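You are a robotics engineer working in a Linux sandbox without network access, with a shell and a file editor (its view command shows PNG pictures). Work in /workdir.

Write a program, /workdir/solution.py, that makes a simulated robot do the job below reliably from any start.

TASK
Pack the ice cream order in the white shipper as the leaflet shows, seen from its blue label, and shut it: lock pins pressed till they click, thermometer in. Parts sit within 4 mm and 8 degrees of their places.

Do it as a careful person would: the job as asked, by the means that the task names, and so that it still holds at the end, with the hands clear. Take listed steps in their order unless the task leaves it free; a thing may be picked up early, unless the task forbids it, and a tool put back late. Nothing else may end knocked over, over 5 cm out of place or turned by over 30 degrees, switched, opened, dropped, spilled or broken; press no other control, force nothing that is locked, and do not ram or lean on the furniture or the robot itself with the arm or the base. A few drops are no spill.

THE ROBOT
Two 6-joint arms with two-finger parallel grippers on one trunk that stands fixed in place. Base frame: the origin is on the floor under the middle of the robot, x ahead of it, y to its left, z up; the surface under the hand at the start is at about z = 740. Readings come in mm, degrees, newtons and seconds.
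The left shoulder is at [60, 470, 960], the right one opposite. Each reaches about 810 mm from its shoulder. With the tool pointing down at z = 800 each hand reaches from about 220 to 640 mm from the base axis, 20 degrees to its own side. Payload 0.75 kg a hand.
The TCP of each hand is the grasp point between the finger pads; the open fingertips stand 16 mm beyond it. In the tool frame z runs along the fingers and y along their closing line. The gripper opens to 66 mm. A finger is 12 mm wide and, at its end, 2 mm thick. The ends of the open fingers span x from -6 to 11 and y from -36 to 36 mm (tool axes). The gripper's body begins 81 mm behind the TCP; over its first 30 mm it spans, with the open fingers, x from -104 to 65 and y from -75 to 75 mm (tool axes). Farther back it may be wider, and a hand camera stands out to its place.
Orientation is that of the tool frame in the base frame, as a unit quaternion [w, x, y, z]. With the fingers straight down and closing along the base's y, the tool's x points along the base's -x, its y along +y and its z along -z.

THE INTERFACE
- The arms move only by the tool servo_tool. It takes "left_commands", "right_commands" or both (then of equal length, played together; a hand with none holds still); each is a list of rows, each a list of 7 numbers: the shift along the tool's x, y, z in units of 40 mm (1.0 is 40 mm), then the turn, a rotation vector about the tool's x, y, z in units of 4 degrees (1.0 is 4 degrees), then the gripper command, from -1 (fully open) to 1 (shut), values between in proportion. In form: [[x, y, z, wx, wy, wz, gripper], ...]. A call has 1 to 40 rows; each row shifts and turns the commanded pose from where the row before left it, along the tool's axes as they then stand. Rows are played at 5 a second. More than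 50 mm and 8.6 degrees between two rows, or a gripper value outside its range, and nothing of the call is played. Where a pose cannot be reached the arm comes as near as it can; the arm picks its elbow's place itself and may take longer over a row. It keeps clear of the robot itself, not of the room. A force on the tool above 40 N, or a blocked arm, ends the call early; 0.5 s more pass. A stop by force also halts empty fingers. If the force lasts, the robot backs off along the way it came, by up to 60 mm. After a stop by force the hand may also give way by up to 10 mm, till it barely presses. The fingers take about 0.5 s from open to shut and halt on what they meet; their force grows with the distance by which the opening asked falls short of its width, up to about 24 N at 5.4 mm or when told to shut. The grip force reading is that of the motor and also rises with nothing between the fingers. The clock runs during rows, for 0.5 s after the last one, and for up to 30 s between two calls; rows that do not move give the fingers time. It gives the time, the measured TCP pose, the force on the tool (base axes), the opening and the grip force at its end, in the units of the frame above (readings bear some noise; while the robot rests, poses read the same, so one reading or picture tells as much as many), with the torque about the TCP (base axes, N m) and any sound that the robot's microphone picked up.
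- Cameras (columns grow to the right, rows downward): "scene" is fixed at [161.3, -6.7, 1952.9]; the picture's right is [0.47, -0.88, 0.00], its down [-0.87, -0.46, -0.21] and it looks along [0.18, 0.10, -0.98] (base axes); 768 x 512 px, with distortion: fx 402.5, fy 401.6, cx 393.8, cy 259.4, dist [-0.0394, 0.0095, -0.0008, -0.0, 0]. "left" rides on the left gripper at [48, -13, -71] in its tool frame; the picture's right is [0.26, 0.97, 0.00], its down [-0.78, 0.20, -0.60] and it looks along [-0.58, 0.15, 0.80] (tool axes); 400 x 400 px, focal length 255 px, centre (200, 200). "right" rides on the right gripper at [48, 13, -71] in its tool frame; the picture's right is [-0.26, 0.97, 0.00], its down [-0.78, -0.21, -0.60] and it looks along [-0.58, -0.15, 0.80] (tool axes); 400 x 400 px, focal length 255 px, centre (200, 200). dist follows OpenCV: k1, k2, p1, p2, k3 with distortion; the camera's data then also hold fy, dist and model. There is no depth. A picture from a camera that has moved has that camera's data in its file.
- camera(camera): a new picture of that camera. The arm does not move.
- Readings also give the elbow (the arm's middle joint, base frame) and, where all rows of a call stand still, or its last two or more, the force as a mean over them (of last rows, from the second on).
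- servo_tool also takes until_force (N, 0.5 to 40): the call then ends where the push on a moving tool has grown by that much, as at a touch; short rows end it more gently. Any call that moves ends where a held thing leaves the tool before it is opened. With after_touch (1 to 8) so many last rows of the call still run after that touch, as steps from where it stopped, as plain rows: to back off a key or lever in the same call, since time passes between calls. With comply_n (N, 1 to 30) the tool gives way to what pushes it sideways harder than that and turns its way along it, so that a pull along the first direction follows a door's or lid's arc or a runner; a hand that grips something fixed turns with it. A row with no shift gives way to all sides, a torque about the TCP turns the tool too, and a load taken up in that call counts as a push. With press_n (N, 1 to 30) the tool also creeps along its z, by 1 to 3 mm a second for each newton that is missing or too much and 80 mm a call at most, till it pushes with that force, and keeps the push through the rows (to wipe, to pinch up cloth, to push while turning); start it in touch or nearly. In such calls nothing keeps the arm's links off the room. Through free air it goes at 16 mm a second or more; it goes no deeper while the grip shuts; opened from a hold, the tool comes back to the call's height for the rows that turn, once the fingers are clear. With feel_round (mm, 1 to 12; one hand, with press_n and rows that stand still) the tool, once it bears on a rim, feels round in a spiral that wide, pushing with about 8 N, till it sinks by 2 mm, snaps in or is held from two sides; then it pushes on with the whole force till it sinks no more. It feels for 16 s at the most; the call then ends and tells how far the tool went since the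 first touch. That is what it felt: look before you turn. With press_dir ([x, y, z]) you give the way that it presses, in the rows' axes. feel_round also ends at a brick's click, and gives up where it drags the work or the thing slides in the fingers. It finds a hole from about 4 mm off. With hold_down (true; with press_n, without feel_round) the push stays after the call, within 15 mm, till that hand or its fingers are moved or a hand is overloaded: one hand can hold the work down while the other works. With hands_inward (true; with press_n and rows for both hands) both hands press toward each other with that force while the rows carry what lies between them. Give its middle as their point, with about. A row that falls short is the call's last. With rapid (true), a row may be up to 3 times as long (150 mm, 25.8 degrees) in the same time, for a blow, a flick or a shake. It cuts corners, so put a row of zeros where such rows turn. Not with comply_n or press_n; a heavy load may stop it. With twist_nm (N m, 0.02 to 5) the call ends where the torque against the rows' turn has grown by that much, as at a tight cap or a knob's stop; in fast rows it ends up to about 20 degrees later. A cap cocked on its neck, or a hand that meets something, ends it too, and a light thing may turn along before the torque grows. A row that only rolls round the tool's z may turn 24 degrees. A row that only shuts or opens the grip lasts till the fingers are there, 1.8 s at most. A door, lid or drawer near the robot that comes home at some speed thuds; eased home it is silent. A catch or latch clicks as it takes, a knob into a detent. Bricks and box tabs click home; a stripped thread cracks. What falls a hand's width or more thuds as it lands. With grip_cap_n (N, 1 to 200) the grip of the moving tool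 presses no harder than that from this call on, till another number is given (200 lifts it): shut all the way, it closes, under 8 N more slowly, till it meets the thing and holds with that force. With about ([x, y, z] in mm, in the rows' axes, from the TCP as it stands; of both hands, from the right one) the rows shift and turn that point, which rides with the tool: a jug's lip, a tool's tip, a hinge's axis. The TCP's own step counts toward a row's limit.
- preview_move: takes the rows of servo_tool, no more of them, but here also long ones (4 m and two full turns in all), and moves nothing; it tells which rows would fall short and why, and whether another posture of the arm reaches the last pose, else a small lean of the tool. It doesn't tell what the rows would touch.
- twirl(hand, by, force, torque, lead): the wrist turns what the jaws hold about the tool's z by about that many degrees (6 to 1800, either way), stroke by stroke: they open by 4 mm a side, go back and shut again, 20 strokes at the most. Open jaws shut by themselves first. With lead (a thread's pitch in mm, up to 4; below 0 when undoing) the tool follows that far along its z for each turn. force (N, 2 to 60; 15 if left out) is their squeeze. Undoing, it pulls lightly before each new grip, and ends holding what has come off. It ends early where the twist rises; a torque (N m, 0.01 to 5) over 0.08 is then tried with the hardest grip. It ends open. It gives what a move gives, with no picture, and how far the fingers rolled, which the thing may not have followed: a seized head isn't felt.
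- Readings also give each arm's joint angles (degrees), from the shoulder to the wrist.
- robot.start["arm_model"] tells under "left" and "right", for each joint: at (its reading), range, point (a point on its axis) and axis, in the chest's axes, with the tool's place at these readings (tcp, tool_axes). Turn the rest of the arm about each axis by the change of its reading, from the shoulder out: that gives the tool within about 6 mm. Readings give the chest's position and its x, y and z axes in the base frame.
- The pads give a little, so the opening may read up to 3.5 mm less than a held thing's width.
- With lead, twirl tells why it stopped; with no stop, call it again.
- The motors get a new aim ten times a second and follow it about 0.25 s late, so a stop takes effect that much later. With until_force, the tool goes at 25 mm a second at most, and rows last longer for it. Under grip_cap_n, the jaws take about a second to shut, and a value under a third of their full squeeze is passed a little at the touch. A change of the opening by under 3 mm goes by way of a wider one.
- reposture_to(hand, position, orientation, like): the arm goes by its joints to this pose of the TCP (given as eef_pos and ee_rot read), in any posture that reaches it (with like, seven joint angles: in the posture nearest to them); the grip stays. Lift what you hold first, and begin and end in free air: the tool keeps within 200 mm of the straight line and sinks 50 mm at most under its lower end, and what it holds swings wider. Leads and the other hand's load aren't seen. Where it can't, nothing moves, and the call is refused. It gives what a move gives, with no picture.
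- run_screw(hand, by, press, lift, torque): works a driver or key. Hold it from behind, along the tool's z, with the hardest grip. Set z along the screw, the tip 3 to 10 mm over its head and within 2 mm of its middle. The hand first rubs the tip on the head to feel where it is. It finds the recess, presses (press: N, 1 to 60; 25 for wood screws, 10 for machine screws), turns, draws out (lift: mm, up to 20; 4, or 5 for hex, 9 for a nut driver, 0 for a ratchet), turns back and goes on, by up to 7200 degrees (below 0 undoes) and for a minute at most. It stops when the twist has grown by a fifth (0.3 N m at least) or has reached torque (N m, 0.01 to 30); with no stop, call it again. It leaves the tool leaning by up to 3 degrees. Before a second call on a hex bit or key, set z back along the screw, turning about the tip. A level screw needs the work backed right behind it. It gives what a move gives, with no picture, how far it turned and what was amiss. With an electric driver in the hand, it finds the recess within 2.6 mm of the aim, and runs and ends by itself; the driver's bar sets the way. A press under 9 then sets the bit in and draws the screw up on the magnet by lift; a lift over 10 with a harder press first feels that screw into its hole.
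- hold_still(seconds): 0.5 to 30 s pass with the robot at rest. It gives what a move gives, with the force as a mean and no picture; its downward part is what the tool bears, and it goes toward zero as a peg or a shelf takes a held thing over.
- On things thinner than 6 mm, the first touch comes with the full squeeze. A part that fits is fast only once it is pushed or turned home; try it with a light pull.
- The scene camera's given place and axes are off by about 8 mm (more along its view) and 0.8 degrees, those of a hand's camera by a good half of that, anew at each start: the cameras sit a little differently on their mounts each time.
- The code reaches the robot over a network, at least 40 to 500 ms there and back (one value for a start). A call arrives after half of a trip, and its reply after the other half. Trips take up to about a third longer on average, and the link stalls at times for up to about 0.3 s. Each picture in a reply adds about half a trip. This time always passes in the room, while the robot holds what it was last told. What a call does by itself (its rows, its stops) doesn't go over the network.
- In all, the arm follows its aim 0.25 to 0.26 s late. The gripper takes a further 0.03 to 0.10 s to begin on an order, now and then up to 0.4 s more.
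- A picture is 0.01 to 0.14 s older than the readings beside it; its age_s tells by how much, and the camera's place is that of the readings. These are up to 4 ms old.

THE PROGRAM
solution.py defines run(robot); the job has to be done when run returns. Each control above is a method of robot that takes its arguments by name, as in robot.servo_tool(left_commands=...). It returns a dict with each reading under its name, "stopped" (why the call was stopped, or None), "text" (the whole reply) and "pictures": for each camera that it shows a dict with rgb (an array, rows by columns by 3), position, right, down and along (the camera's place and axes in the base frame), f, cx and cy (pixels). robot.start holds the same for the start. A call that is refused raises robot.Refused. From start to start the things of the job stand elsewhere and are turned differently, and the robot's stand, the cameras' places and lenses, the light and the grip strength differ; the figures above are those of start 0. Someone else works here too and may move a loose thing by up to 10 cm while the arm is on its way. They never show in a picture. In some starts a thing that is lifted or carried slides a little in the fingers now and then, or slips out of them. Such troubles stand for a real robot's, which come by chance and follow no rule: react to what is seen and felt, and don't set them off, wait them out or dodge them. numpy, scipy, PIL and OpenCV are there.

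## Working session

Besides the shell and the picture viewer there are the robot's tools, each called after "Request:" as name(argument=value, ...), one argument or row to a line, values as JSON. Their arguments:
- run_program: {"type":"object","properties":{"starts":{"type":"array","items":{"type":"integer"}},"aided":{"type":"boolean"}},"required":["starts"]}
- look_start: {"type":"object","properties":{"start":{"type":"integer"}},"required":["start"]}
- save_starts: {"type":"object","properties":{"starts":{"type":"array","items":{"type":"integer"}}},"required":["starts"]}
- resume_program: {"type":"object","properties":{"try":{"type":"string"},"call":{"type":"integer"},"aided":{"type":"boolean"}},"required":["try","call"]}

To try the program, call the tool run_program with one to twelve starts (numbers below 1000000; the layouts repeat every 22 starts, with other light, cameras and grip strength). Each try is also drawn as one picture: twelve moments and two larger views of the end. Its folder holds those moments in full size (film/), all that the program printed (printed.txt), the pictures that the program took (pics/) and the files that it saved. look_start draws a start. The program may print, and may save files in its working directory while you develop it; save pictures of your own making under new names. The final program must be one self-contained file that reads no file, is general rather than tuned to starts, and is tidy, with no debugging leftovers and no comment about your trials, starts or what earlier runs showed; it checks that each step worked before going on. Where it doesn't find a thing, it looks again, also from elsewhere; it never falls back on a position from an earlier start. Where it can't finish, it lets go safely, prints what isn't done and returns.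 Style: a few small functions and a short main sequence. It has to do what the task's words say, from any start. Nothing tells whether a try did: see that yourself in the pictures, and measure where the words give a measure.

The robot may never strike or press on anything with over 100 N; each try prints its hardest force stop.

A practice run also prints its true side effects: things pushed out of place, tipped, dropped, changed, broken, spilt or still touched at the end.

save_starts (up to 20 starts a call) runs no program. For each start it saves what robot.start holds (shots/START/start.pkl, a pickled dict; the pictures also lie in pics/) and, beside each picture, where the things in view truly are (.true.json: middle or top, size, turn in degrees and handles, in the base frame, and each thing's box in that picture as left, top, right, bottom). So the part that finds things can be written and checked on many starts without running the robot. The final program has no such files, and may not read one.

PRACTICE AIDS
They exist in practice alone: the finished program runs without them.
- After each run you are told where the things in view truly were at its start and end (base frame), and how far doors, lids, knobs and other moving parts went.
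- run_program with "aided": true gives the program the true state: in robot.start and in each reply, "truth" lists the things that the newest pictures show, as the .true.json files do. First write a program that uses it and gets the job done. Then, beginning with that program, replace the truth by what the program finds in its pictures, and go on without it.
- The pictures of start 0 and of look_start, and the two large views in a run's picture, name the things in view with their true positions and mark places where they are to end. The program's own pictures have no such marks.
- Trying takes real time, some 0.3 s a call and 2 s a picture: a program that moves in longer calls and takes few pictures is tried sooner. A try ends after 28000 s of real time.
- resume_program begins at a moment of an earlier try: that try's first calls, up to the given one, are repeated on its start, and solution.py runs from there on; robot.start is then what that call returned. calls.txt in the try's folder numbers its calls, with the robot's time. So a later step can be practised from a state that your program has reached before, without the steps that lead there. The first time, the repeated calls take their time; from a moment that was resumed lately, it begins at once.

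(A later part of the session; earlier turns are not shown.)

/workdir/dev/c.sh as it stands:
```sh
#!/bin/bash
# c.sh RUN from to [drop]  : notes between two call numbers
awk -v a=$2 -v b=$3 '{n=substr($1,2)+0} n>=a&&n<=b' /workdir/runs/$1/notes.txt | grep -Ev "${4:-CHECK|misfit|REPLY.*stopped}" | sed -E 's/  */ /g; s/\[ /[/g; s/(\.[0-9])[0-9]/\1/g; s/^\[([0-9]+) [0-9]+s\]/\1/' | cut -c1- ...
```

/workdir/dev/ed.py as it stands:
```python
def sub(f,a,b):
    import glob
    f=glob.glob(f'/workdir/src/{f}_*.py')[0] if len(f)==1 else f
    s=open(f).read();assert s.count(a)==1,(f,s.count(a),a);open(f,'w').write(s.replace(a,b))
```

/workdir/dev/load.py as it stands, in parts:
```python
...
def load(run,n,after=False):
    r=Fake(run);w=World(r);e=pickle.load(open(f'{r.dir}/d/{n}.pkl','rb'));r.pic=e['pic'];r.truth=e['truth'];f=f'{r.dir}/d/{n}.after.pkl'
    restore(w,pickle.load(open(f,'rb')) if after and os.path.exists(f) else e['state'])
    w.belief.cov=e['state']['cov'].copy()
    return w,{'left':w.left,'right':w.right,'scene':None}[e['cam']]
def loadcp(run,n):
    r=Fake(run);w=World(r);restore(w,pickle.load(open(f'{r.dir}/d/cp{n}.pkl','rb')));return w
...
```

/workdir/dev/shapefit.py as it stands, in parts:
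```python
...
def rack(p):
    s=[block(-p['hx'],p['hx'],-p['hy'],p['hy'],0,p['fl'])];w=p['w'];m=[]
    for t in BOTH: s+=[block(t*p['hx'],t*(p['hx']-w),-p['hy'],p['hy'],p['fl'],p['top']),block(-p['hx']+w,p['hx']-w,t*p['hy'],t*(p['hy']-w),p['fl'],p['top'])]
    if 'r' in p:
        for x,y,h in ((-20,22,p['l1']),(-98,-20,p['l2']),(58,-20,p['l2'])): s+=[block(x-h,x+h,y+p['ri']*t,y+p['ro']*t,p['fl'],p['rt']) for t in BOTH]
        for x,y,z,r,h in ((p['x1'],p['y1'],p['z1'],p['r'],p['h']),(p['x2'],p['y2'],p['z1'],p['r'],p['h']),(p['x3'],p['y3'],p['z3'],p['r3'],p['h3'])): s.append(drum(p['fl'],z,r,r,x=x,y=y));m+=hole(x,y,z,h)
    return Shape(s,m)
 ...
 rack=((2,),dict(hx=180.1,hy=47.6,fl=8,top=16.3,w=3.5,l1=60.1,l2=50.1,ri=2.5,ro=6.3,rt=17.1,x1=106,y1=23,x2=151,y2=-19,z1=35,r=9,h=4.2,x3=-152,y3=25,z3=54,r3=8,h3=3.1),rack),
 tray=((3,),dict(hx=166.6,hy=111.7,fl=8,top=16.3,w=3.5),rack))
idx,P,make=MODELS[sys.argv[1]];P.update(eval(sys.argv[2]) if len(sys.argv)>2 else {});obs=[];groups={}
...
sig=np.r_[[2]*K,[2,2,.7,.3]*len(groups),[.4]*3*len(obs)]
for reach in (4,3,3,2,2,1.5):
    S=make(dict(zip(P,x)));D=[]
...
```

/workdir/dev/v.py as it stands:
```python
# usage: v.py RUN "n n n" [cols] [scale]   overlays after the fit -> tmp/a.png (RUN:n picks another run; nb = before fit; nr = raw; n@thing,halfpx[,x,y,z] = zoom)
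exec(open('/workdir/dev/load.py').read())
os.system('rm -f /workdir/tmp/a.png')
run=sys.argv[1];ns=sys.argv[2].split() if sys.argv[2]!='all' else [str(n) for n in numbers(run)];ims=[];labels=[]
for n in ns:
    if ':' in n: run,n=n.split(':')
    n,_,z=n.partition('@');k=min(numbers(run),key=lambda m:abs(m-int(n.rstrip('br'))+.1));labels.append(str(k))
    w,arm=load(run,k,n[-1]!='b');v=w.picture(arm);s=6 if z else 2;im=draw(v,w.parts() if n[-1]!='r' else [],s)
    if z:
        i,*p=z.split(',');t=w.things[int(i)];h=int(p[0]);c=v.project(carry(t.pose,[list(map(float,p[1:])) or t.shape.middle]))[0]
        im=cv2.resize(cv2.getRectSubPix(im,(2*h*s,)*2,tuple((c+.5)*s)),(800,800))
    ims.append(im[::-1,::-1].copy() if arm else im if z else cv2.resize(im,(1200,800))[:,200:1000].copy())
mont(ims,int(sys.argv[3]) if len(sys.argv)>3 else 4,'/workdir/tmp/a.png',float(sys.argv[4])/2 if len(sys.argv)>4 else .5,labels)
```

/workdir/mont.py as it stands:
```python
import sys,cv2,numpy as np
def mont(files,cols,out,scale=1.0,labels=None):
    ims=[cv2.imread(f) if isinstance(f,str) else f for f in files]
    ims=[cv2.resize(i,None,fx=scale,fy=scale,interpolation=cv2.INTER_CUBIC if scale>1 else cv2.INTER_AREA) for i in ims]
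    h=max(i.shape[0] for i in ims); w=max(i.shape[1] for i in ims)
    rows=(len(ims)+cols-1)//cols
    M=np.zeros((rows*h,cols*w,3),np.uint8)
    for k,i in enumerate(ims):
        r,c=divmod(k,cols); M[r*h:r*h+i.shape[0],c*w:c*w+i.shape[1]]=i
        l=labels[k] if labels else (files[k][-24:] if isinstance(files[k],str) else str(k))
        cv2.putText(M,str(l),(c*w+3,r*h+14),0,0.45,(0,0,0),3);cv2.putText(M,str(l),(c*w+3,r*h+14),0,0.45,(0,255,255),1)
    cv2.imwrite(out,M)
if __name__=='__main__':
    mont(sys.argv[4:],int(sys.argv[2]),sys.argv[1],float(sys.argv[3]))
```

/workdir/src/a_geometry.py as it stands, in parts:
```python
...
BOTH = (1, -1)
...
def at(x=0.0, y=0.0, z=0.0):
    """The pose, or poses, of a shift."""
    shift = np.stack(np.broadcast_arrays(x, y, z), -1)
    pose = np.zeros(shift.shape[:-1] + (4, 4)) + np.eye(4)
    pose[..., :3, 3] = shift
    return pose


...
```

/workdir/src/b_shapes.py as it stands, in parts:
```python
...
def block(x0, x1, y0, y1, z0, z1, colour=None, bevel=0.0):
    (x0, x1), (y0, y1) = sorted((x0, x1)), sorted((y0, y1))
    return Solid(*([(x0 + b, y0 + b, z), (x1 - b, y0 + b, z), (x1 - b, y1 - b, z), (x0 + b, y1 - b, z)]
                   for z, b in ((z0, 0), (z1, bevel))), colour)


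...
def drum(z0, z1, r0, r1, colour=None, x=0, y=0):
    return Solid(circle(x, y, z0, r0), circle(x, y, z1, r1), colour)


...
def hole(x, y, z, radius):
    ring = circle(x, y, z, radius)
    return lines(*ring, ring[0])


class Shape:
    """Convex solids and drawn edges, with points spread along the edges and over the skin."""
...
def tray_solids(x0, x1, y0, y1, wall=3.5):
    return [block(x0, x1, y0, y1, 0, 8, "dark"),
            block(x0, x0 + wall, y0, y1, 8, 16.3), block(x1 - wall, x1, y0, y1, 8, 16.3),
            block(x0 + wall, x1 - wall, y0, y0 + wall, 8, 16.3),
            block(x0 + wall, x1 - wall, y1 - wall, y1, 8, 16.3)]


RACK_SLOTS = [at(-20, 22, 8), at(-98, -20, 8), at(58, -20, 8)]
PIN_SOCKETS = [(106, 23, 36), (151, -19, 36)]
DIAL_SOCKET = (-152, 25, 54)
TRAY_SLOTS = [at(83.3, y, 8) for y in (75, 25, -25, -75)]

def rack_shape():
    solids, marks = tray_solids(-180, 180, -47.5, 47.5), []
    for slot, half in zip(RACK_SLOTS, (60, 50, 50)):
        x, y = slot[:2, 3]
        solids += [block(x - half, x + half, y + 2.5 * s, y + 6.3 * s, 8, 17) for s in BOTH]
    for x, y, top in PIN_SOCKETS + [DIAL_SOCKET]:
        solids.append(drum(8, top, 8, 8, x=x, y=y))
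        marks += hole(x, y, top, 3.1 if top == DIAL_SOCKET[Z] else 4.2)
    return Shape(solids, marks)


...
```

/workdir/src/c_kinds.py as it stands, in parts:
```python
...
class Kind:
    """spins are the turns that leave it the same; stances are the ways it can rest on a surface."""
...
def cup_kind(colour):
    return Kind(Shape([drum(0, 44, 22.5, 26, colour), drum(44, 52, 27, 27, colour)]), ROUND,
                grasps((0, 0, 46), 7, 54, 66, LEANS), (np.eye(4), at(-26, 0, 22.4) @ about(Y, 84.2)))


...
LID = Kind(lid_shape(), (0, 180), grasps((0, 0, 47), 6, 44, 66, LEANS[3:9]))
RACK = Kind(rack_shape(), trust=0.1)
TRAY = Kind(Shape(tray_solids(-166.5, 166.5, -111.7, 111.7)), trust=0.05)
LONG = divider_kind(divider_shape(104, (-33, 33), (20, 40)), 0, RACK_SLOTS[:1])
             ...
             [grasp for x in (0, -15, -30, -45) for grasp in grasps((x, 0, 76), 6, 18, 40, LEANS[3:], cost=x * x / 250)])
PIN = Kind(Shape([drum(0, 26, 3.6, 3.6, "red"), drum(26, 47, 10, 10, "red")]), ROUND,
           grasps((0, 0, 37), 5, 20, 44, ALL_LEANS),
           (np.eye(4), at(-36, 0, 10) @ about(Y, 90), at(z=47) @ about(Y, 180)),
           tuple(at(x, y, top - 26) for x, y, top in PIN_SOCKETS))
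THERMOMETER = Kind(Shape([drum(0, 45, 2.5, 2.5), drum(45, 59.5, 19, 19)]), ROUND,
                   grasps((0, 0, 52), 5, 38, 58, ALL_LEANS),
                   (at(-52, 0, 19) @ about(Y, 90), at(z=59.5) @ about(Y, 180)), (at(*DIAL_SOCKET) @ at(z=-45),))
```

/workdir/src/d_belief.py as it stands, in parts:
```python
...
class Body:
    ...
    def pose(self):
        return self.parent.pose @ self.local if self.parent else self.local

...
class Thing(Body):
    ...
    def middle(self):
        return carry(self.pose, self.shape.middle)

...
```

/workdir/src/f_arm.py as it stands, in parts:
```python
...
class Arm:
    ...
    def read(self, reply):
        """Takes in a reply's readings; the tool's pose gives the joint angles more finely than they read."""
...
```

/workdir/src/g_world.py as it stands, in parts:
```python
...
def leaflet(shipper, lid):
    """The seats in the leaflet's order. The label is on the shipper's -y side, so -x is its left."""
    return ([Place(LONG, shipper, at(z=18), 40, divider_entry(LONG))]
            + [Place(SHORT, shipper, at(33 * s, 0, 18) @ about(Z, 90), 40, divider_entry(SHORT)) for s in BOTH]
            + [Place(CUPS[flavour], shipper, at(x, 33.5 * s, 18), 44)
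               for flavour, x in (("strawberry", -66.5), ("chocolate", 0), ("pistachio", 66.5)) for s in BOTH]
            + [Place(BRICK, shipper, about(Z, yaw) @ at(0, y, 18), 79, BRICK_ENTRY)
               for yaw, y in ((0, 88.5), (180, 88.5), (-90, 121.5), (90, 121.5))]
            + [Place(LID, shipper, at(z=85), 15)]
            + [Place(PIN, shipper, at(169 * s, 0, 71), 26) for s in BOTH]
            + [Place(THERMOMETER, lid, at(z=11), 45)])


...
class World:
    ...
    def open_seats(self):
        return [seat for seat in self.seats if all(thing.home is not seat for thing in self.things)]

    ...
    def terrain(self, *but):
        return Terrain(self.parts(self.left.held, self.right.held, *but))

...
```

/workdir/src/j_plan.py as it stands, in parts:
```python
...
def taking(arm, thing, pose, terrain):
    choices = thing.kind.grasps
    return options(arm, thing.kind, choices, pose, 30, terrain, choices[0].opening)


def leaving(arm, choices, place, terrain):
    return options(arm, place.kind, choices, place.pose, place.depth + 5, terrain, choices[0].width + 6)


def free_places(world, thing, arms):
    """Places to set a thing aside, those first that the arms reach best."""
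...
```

View /workdir/tmp/a.png

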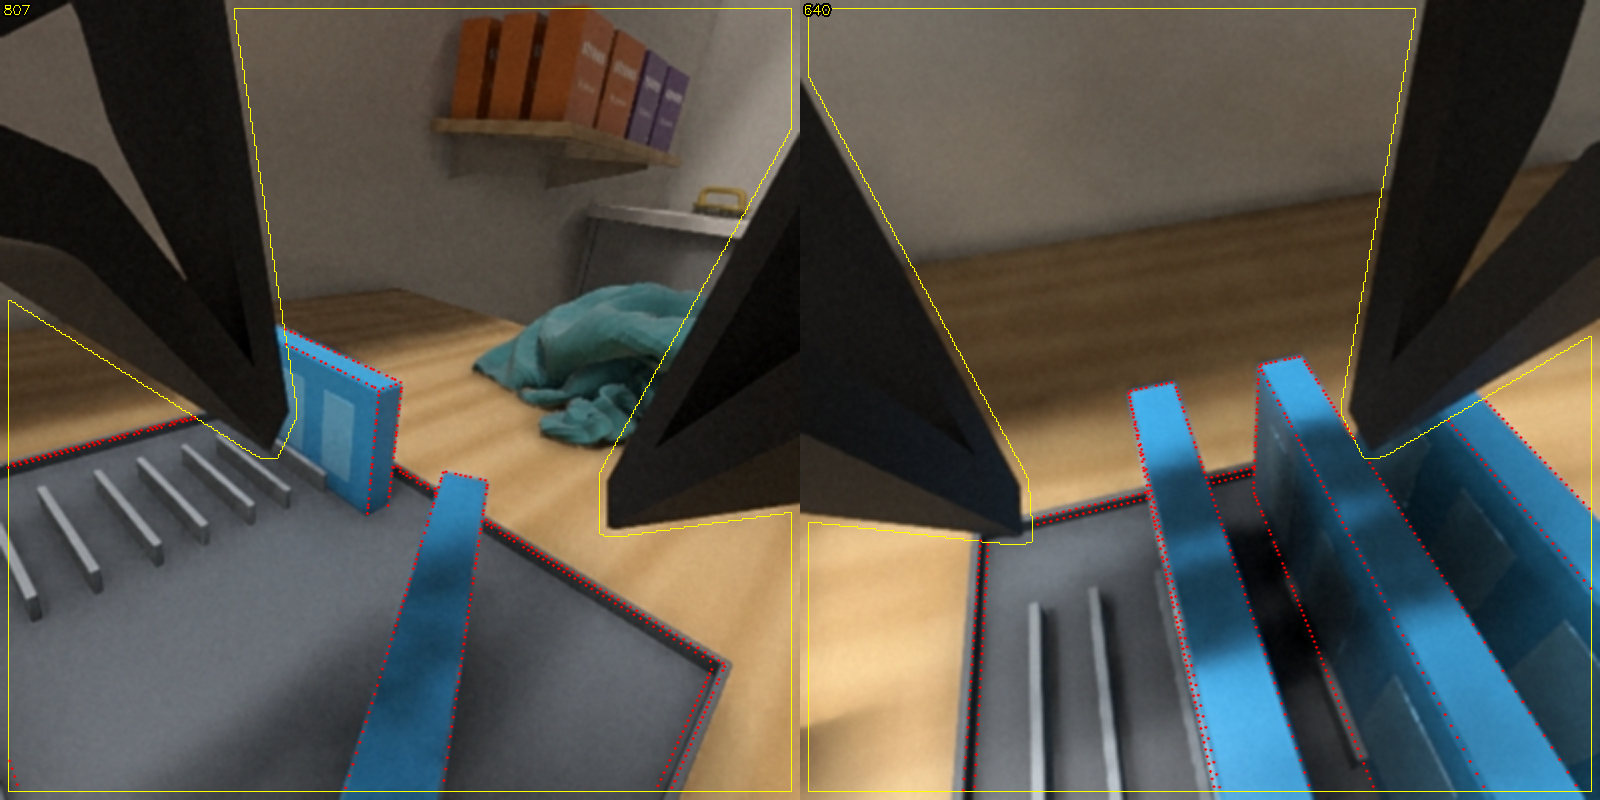

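```bash
cd /workdir && python - <<'E'
import sys; sys.path.insert(0,'dev')
from ed import sub
sub('dev/shapefit.py',"    if 'r' in p:","""    if 'xc' in p: s+=[block(p['xc']-p['l'],p['xc']+p['l'],p['yc']+y+p['ri']*t,p['yc']+y+p['ro']*t,p['fl'],p['rt']) for t in BOTH for y in (75,25,-25,-75)]
    if 'r' in p:""")
sub('dev/shapefit.py',"dict(hx=166.6,hy=111.7,fl=8,top=16.3,w=3.5)","dict(hx=169.9,hy=114.9,fl=8,top=17,w=3.5,xc=85,yc=0,l=50.1,ri=10,ro=13.5,rt=20)")
sub('dev/shapefit.py',"for reach in (4,3,3,2,2,1.5)","for reach in (5,4,4,3,3,2,2,1.5)")
E
python dev/shapefit.py tray | head -3 & python dev/shapefit.py rack "dict(x1=105,y1=20,x2=152,y2=-22,ri=2.8)" | head -3; wait; python dev/v.py 017_start0 "$(grep -E 'look.*th19' runs/017_start0/notes.txt | awk '{print substr($1,2)"@19,40"}' | sed -n '5p;6p' | tr '\n' ' ') $(grep -A1 -h 'candidate thermo' runs/012_start14/notes.txt | awk 'NR==2{print "012_start14:"substr($1,2)"@19,50"}') $(grep -A1 -h 'candidate thermo' runs/017_start5/notes.txt | awk 'NR==2{print "017_start5:"substr($1,2)"@19,50"}')" 4 1
```

```text
83 83
0.81 {'hx': 170.28, 'hy': 114.89, 'fl': 8.0, 'top': 15.58, 'w': 3.5, 'xc': 85.64, 'yc': 0.08, 'l': 48.46, 'ri': 9.64, 'ro': 13.53, 'rt': 20.91} dz 0.11
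67 67
0.94 {'hx': 179.84, 'hy': 47.37, 'fl': 8.0, 'top': 16.02, 'w': 3.48, 'l1': 59.77, 'l2': 49.76, 'ri': 2.82, 'ro': 6.46, 'rt': 17.25, 'x1': 105.19, 'y1': 20.13, 'x2': 152.33, 'y2': -21.87, 'z1': 35.57, 'r': 9.03, 'h': 4.26, 'x3': -151.77, 'y3': 25.2, 'z3': 53.92, 'r3': 8.11, 'h3': 3.3} dz 0.39
```

View /workdir/tmp/a.png

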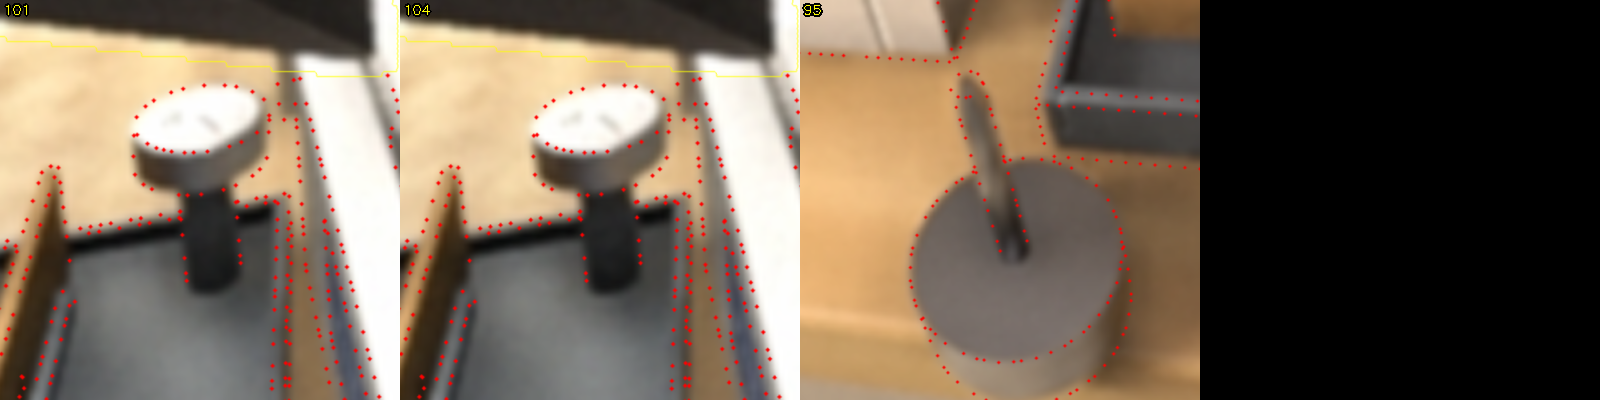

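```bash
cd /workdir && python - <<'E'
import sys; sys.path.insert(0,'dev')
from ed import sub
s=open('src/b_shapes.py').read().replace('16.3','16');open('src/b_shapes.py','w').write(s)
sub('b','[(106, 23, 36), (151, -19, 36)]','[(105.2, 20.1, 36), (152.3, -21.9, 36)]')
sub('b','(-152, 25, 54)','(-151.8, 25.2, 54)')
sub('b','at(83.3, y, 8)','at(85, y, 8)')
sub('b','''y + 2.5 * s, y + 6.3 * s, 8, 17) for s in BOTH]
    for x, y, top in PIN_SOCKETS + [DIAL_SOCKET]:
        solids.append(drum(8, top, 8, 8, x=x, y=y))
        marks += hole(x, y, top, 3.1 if top == DIAL_SOCKET[Z] else 4.2)
    return Shape(solids, marks)
''','''y + 2.8 * s, y + 6.5 * s, 8, 17.4) for s in BOTH]
    for (x, y, top), radius, bore in zip(PIN_SOCKETS + [DIAL_SOCKET], (9, 9, 8.1), (4.25, 4.25, 3.3)):
        solids.append(drum(8, top, radius, radius, x=x, y=y))
        marks += hole(x, y, top, bore)
    return Shape(solids, marks)


def tray_shape():
    return Shape(tray_solids(-170, 170, -115, 115) + [
        block(37, 134, slot[Y, 3] + 9.6 * s, slot[Y, 3] + 13.5 * s, 8, 21) for slot in TRAY_SLOTS for s in BOTH])
''')
sub('c','RACK = Kind(rack_shape(), trust=0.1)','RACK = Kind(rack_shape(), trust=0.25)')
sub('c','Kind(Shape(tray_solids(-166.5, 166.5, -111.7, 111.7)), trust=0.05)','Kind(tray_shape(), trust=0.12)')
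sub('c','Shape([drum(0, 44, 22.5, 26, colour), drum(44, 52, 27, 27, colour)])','Shape([drum(0, 42, 22.1, 26.1, colour), drum(42, 52.1, 27.1, 27.1, colour)], rounding=0.15)')
sub('c','Shape([drum(0, 26, 3.6, 3.6, "red"), drum(26, 47, 10, 10, "red")])','Shape([drum(0, 4, 2.2, 3.67), drum(4, 27, 3.67, 3.67, "red"), drum(27, 47, 9.88, 9.88, "red")], rounding=0.2)')
sub('c','top - 26','top - 27')
sub('c','Shape([drum(0, 45, 2.5, 2.5), drum(45, 59.5, 19, 19)])','Shape([drum(0, 44.5, 2.5, 2.5), drum(44.5, 58.3, 18.92, 18.92)], rounding=0.15)')
sub('c','at(z=59.5)','at(z=58.5)')
sub('c','at(z=-45)','at(z=-44.5)')
sub('g','at(169 * s, 0, 71), 26','at(169 * s, 0, 70), 27')
sub('g','at(z=11), 45','at(z=11.5), 44.5')
E
dev/c.sh 017_start1 50 62 | cut -c1-100; dev/c.sh 017_start16 60 295 "look|lower|CHECK|misfit|dragged|gripped|at grasp|over|entered" 30;  python dev/v.py 017_start1 "55 57 017_start16:185b 230b 292 017_start12:64b 017_start0:342b 017_start4:299b" 4 1
```

```text
51 look L dira2:65 brtr3:39!50 shdi6:92 icbr10:81 picu16:63 chcu13:91 icbr9:83 lopi18:86 icbr8:94 st
51 candidate thermometer 0.3 [367.3 301.3 759. 125.9 2.8 -125.9]
53 look L dira2:92 brtr3:49!57 shdi5:97 lodi4:70 sh0:81 shdi6:96 th19:84 icbr7:94 icbr8:88 icbr9:93 
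55 look L sh0:90 dira2:84 brtr3:13!88 icbr7:80 lodi4:89 li1:98 icbr8:25!100 shdi6:94 chcu13:64 lopi1
57 look L sh0:70 dira2:90 li1:85 brtr3:50!12 shdi5:90 lodi4:91 th19:84 shdi6:67
59 look L sh0:88 dira2:95 icbr7:72 brtr3:40!88 lodi4:91 icbr8:24!100 shdi6:91 li1:100 chcu13:66
61 look L sh0:74 dira2:88 li1:75 shdi5:94 lodi4:100 th19:95
61 TROUBLE the shipper's label is not to be seen
75 berth [517.1 95.8 -82.5] [3.6] [517.6 92.5 -82.5] [-0.1 -3.7 -3.7]
75 plan long divider left 0.3 direct
98 wiggled [-4.1 -1.9 -3.4 -0.7 0.9 -0.1]
125 VERDICT long divider [0.1 0.9 0. ] tilt 0
125 plan short divider left 0.4 direct
159 VERDICT short divider [1.2 -0.1 0. ] tilt 0
159 plan short divider left 0.1 direct
185 MISHAP the shipper has moved
189 candidate shipper 0.4 [520.0 96.2 740. 0. 0. 96.4]
213 plan short divider left 0.1 direct
230 MISHAP the shipper has moved
234 candidate shipper 0.4 [519.9 96.8 740. 0. 0. -84.1]
257 plan short divider left 0.1 direct
280 wiggled [-1.4 0.2 -4.6 0.2 0.4 -0.0]
293 VERDICT short divider [0.8 0.9 0. ] tilt 0
293 plan strawberry cup left inf direct
293 MISHAP the strawberry cup cannot be grasped as it lies
293 plan strawberry cup left inf direct
293 MISHAP the strawberry cup cannot be grasped as it lies
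293 plan strawberry cup left inf direct
293 MISHAP the strawberry cup cannot be grasped as it lies
293 plan strawberry cup left inf direct
293 MISHAP the strawberry cup cannot be grasped as it lies
293 plan strawberry cup left inf direct
293 MISHAP the strawberry cup cannot be grasped as it lies
293 plan strawberry cup left inf direct
293 MISHAP the strawberry cup cannot be grasped as it lies
293 TROUBLE one step went wrong too often
295 END real 580 cpu 82
```

View /workdir/tmp/a.png

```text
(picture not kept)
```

```bash
cd /workdir; cat > dev/t.py <<'E'
exec(open('/workdir/dev/load.py').read())
w=loadcp('017_start16',293);place=w.open_seats()[0]
for t in w.things: print(t.name,t.middle.round(),end='; ')
thing=max(w.cups[:2],key=lambda t:t.middle[1]);T=w.terrain(thing)
for a in w.arms: print('\n',a.name,taking(a,thing,thing.pose,T).min(0),leaving(a,thing.kind.grasps,place,T).min(0))
P=free_places(w,thing,w.arms);print(len(P),w.room,[p.pose[:3,3].round() for p in P[:8]])
E
python dev/t.py | head -20; cat dev/ideal.py dev/tdrag.py | head -70
```

```text
shipper [520.  96. 788.]; lid [494. 476. 768.]; divider rack [343.  70. 767.]; brick tray [ 457. -266.  751.]; long divider [520.  96. 778.]; short divider [523.  62. 779.]; short divider [516. 128. 779.]; ice brick [ 541. -192.  789.]; ice brick [ 541. -242.  789.]; ice brick [ 540. -292.  789.]; ice brick [ 540. -342.  789.]; strawberry cup [ 418. -454.  765.]; strawberry cup [ 333. -265.  774.]; chocolate cup [ 511. -428.  765.]; chocolate cup [ 411. -191.  774.]; pistachio cup [ 313. -463.  765.]; pistachio cup [ 333. -190.  774.]; lock pin [269. -80. 763.]; lock pin [339. 230. 770.]; thermometer [253. 120. 770.]; 
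 left [inf inf inf inf inf inf inf inf inf inf inf inf] [ inf  inf 3.96 1.42 1.15 2.52 1.15 1.03 2.02 5.23  inf  inf]

 right [3.25 1.56 0.83 0.41 0.08 0.   0.19 0.84 1.6  2.41 3.04 3.56] [inf inf inf inf inf inf inf inf inf inf inf inf]
81 (array([ 279.08, -380.4 ]), array([653.4 , 663.81])) [array([ 444., -110.,  740.]), array([ 459., -110.,  740.]), array([ 474., -110.,  740.]), array([ 339., -260.,  748.]), array([ 354., -260.,  748.]), array([ 369., -260.,  748.]), array([ 384., -260.,  748.]), array([ 399., -260.,  748.])]
# world built from the truth of a saved start
exec(open('/workdir/dev/load.py').read())
def ideal(s):
    class R: start=pickle.load(open(f'/workdir/shots/{s}/start.pkl','rb'))
    w=World(R);T=json.load(open(f'/workdir/shots/{s}/pics/000_scene.true.json'))['things'];used=[]
    for t in w.things:
        c=[q for q in T if all(k in q["name"] for k in t.name.split()) and q not in used]
        if c:
            q=c[0];used.append(q);t.put(at(*q['centre'][:2],q['foot_top_z'][0])@about(Z,q['yaw']));t.found=True
    w.rack.put(w.dividers[0].pose@inv(RACK_SLOTS[0]));w.tray.put(w.bricks[0].pose@inv(TRAY_SLOTS[0]));w.rack.found=w.tray.found=True
    corners = np.vstack([carry(thing.pose, thing.shape.corners) for thing in w.things[:4]])[:, :2]
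    w.room = corners.min(0), corners.max(0)
    return w
exec(open('/workdir/dev/ideal.py').read())
def note(*a): pass
for s in map(int,sys.argv[1:] or range(22)):
    w=ideal(s);print(s,end=' ')
    for k in range(2):
        r=drag_route(w,w.cups+w.pins+[w.thermometer])
        if r: w.shipper.put(r[-1]);print(len(r),to_step(r[-1])[[0,1,5]].round(),end=' ')
        ter=w.terrain(w.thermometer);d=w.dividers[0]
        print('long %.1f'%taking(w.left,d,d.pose,w.terrain(d)).min(),'worst seat %.1f'%max([min(leaving(a,p.kind.grasps,p,ter).min() for a in w.arms) for p in w.seats[:-1]]),end=' | ')
        d.home=w.seats[0]
    print('lid %.1f'%taking(w.left,w.lid,w.lid.pose,w.terrain(w.lid)).min())
```

```bash
cd /workdir && dev/c.sh 017_start4 478 612 "look|CHECK|misfit|gripped|lower" 22 | cut -c1-140; dev/c.sh 017_start4 45 100 "look|CHECK|misfit|gripped|lower|candidate (s|c|p|l)" 16 | cut -c1-140; python dev/v.py 017_start4 "497 498 519 603 53 63 75 85" 4 1; python - <<'E'
import pickle
s=pickle.load(open('/workdir/shots/0/start.pkl','rb'));m=s['arm_model']['left'];print([j['range'] for j in (m['joints'] if 'joints' in m else m)])
E
```

```text
486 over [-0.4 -0.4 0.7 -0.1 0.0 0.0] in hand [-0.6 0.0 -1.6 -0.6 -10.7 0.0] [16. 41. 67. -9. 69. 71.]
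493 wiggled [-0.5 -0.1 7.2 -0.2 0.0 -0.1]
495 wiggled [0.3 0.7 6.4 -0.1 -0.1 -0.3]
497 wiggled [1.3 0.6 4.7 -0.1 -0.1 -0.2]
499 wiggled [1.7 0.5 4.6 -0.0 -0.2 -0.1 ]
508 over [-0.7 0.2 -0.5 -0.0 0.0 0.0] in hand [1.4 0.2 -2.9 -0.1 -14.0 -0.1] [15. 42. 64. -6. 71. 69.]
514 wiggled [0.8 -0.2 6.8 -0.0 -0. 0.3]
516 wiggled [0.2 0.5 5.9 0.0 0.0 0.0]
518 wiggled [1.2 0.5 5.5 -0.0 -0.1 -0.0]
520 wiggled [1.4 1.0 5.3 0.0 -0.2 0.0]
530 over [0.0 -0.3 0.1 -0.1 0.0 0.0] in hand [-5.7 0.1 1.0 0.7 -2.8 -0.2] [20. 40. 70. -18. 67. 78.]
537 wiggled [-0.3 0.8 5.3 0.3 0.0 0.1 ]
539 wiggled [0.7 0.4 3.1 0.2 0.0 0.2]
541 wiggled [0.1 0.2 3.1 0.1 0.0 0.1]
543 wiggled [1.4 -0.9 2.8 0.0 -0.1 0.2]
553 over [-0.7 -0.1 0.7 -0.0 0.1 0.3] in hand [-9.5 0.4 3.6 1.9 8.7 -0.7] [24. 40. 73. -31. 65. 89.]
560 wiggled [0.7 -0.1 6.5 -0.1 -0.0 0.0]
562 wiggled [0.6 0.3 5.1 0.0 -0.2 -0.2]
564 wiggled [0.6 0.4 4.3 -0.2 -0.0 0.0]
566 wiggled [0.5 0.3 4.2 -0.2 0.0 0.2]
574 over [-0.3 0.4 -1.1 -0.0 -0.0 -0.0] in hand [-9.0 0.5 4.6 1.2 9.5 -0.6] [24. 39. 74. -33. 64. 90.]
581 wiggled [1.2 -0.3 3.2 -0.1 0.1 0.1]
50 candidate thermometer 0.4 [548.7 330.1 799.5 -8.3 179.8 0. ]
52 candidate thermometer 0.3 [337.2 811.3 759. 127.2 0.0 -127.2]
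58 berth [699.0 170.4 172.4] [155.0] [568.7 275.0 97.1] [149.1 150.2 149.7]
63 at grasp [-0.4 -0.0 1.2 -0.1 -0.1 -0.0] [30.1 56.6 45.3 9.5 74.4 110.5]
67 dragged [-0.3 -1.8 -0. -0. 0. 0.7] [2.9 -1.9 0.1 0.4 0.5 -0.1] 17.8
69 dragged [0.5 -1.0 -0. 0. 0. 0.5 ] [2.8 -1.2 0.5 0.4 0.3 -0.1] 17.8
71 dragged [-1.3 -0.1 -0. -0. 0. 0.3] [3.5 -3.4 0.3 0.4 0.5 -0.5] 17.8
73 dragged [-0.2 1.2 -0. -0. 0. -0.3] [3.7 -3.4 0.4 0.2 0.1 -0.3] 17.8
75 dragged [-0.1 1.3 -0. 0. 0. -0.2] [4.3 -3.2 0.9 0.2 0.0 -0.0] 17.8
77 dragged [-1.4 0.3 -0. 0. 0. -0.4] [3.6 -4.2 0.8 0.4 0.0 0.2] 17.8
79 dragged [0.2 1.0 -0. 0. 0. -0.0] [4.4 -3.9 1.1 0.3 0.0 0.2] 17.8
81 dragged [2.2 -0.0 -0. 0. 0. 0.2 ] [1.8 -1.6 1.5 0.0 0.2 0.0] 17.8
83 dragged [-4.3 -2.1 -0. 0. 0. 0.2] [3.2 -6.3 0.9 0.4 0.0 -0.0] 17.8
86 dragged [1.6 -4.5 -0. 0. 0. 1.2] [1.5 -5.3 1. 0.4 0.0 -0.6] 17.8
88 dragged [2.9 -3.2 -0. 0. 0. 0.6 ] [0.0 -3.2 0.4 0.3 -0.0 -1.2 ] 17.8
90 dragged [0.8 -2.6 -0. 0. 0. 1.1] [0.1 -3.5 0.4 0.3 -0.0 -1.8] 17.9Traceback (most recent call last):
  File "<stdin>", line 2, in <module>
TypeError: string indices must be integers, not 'str'
```

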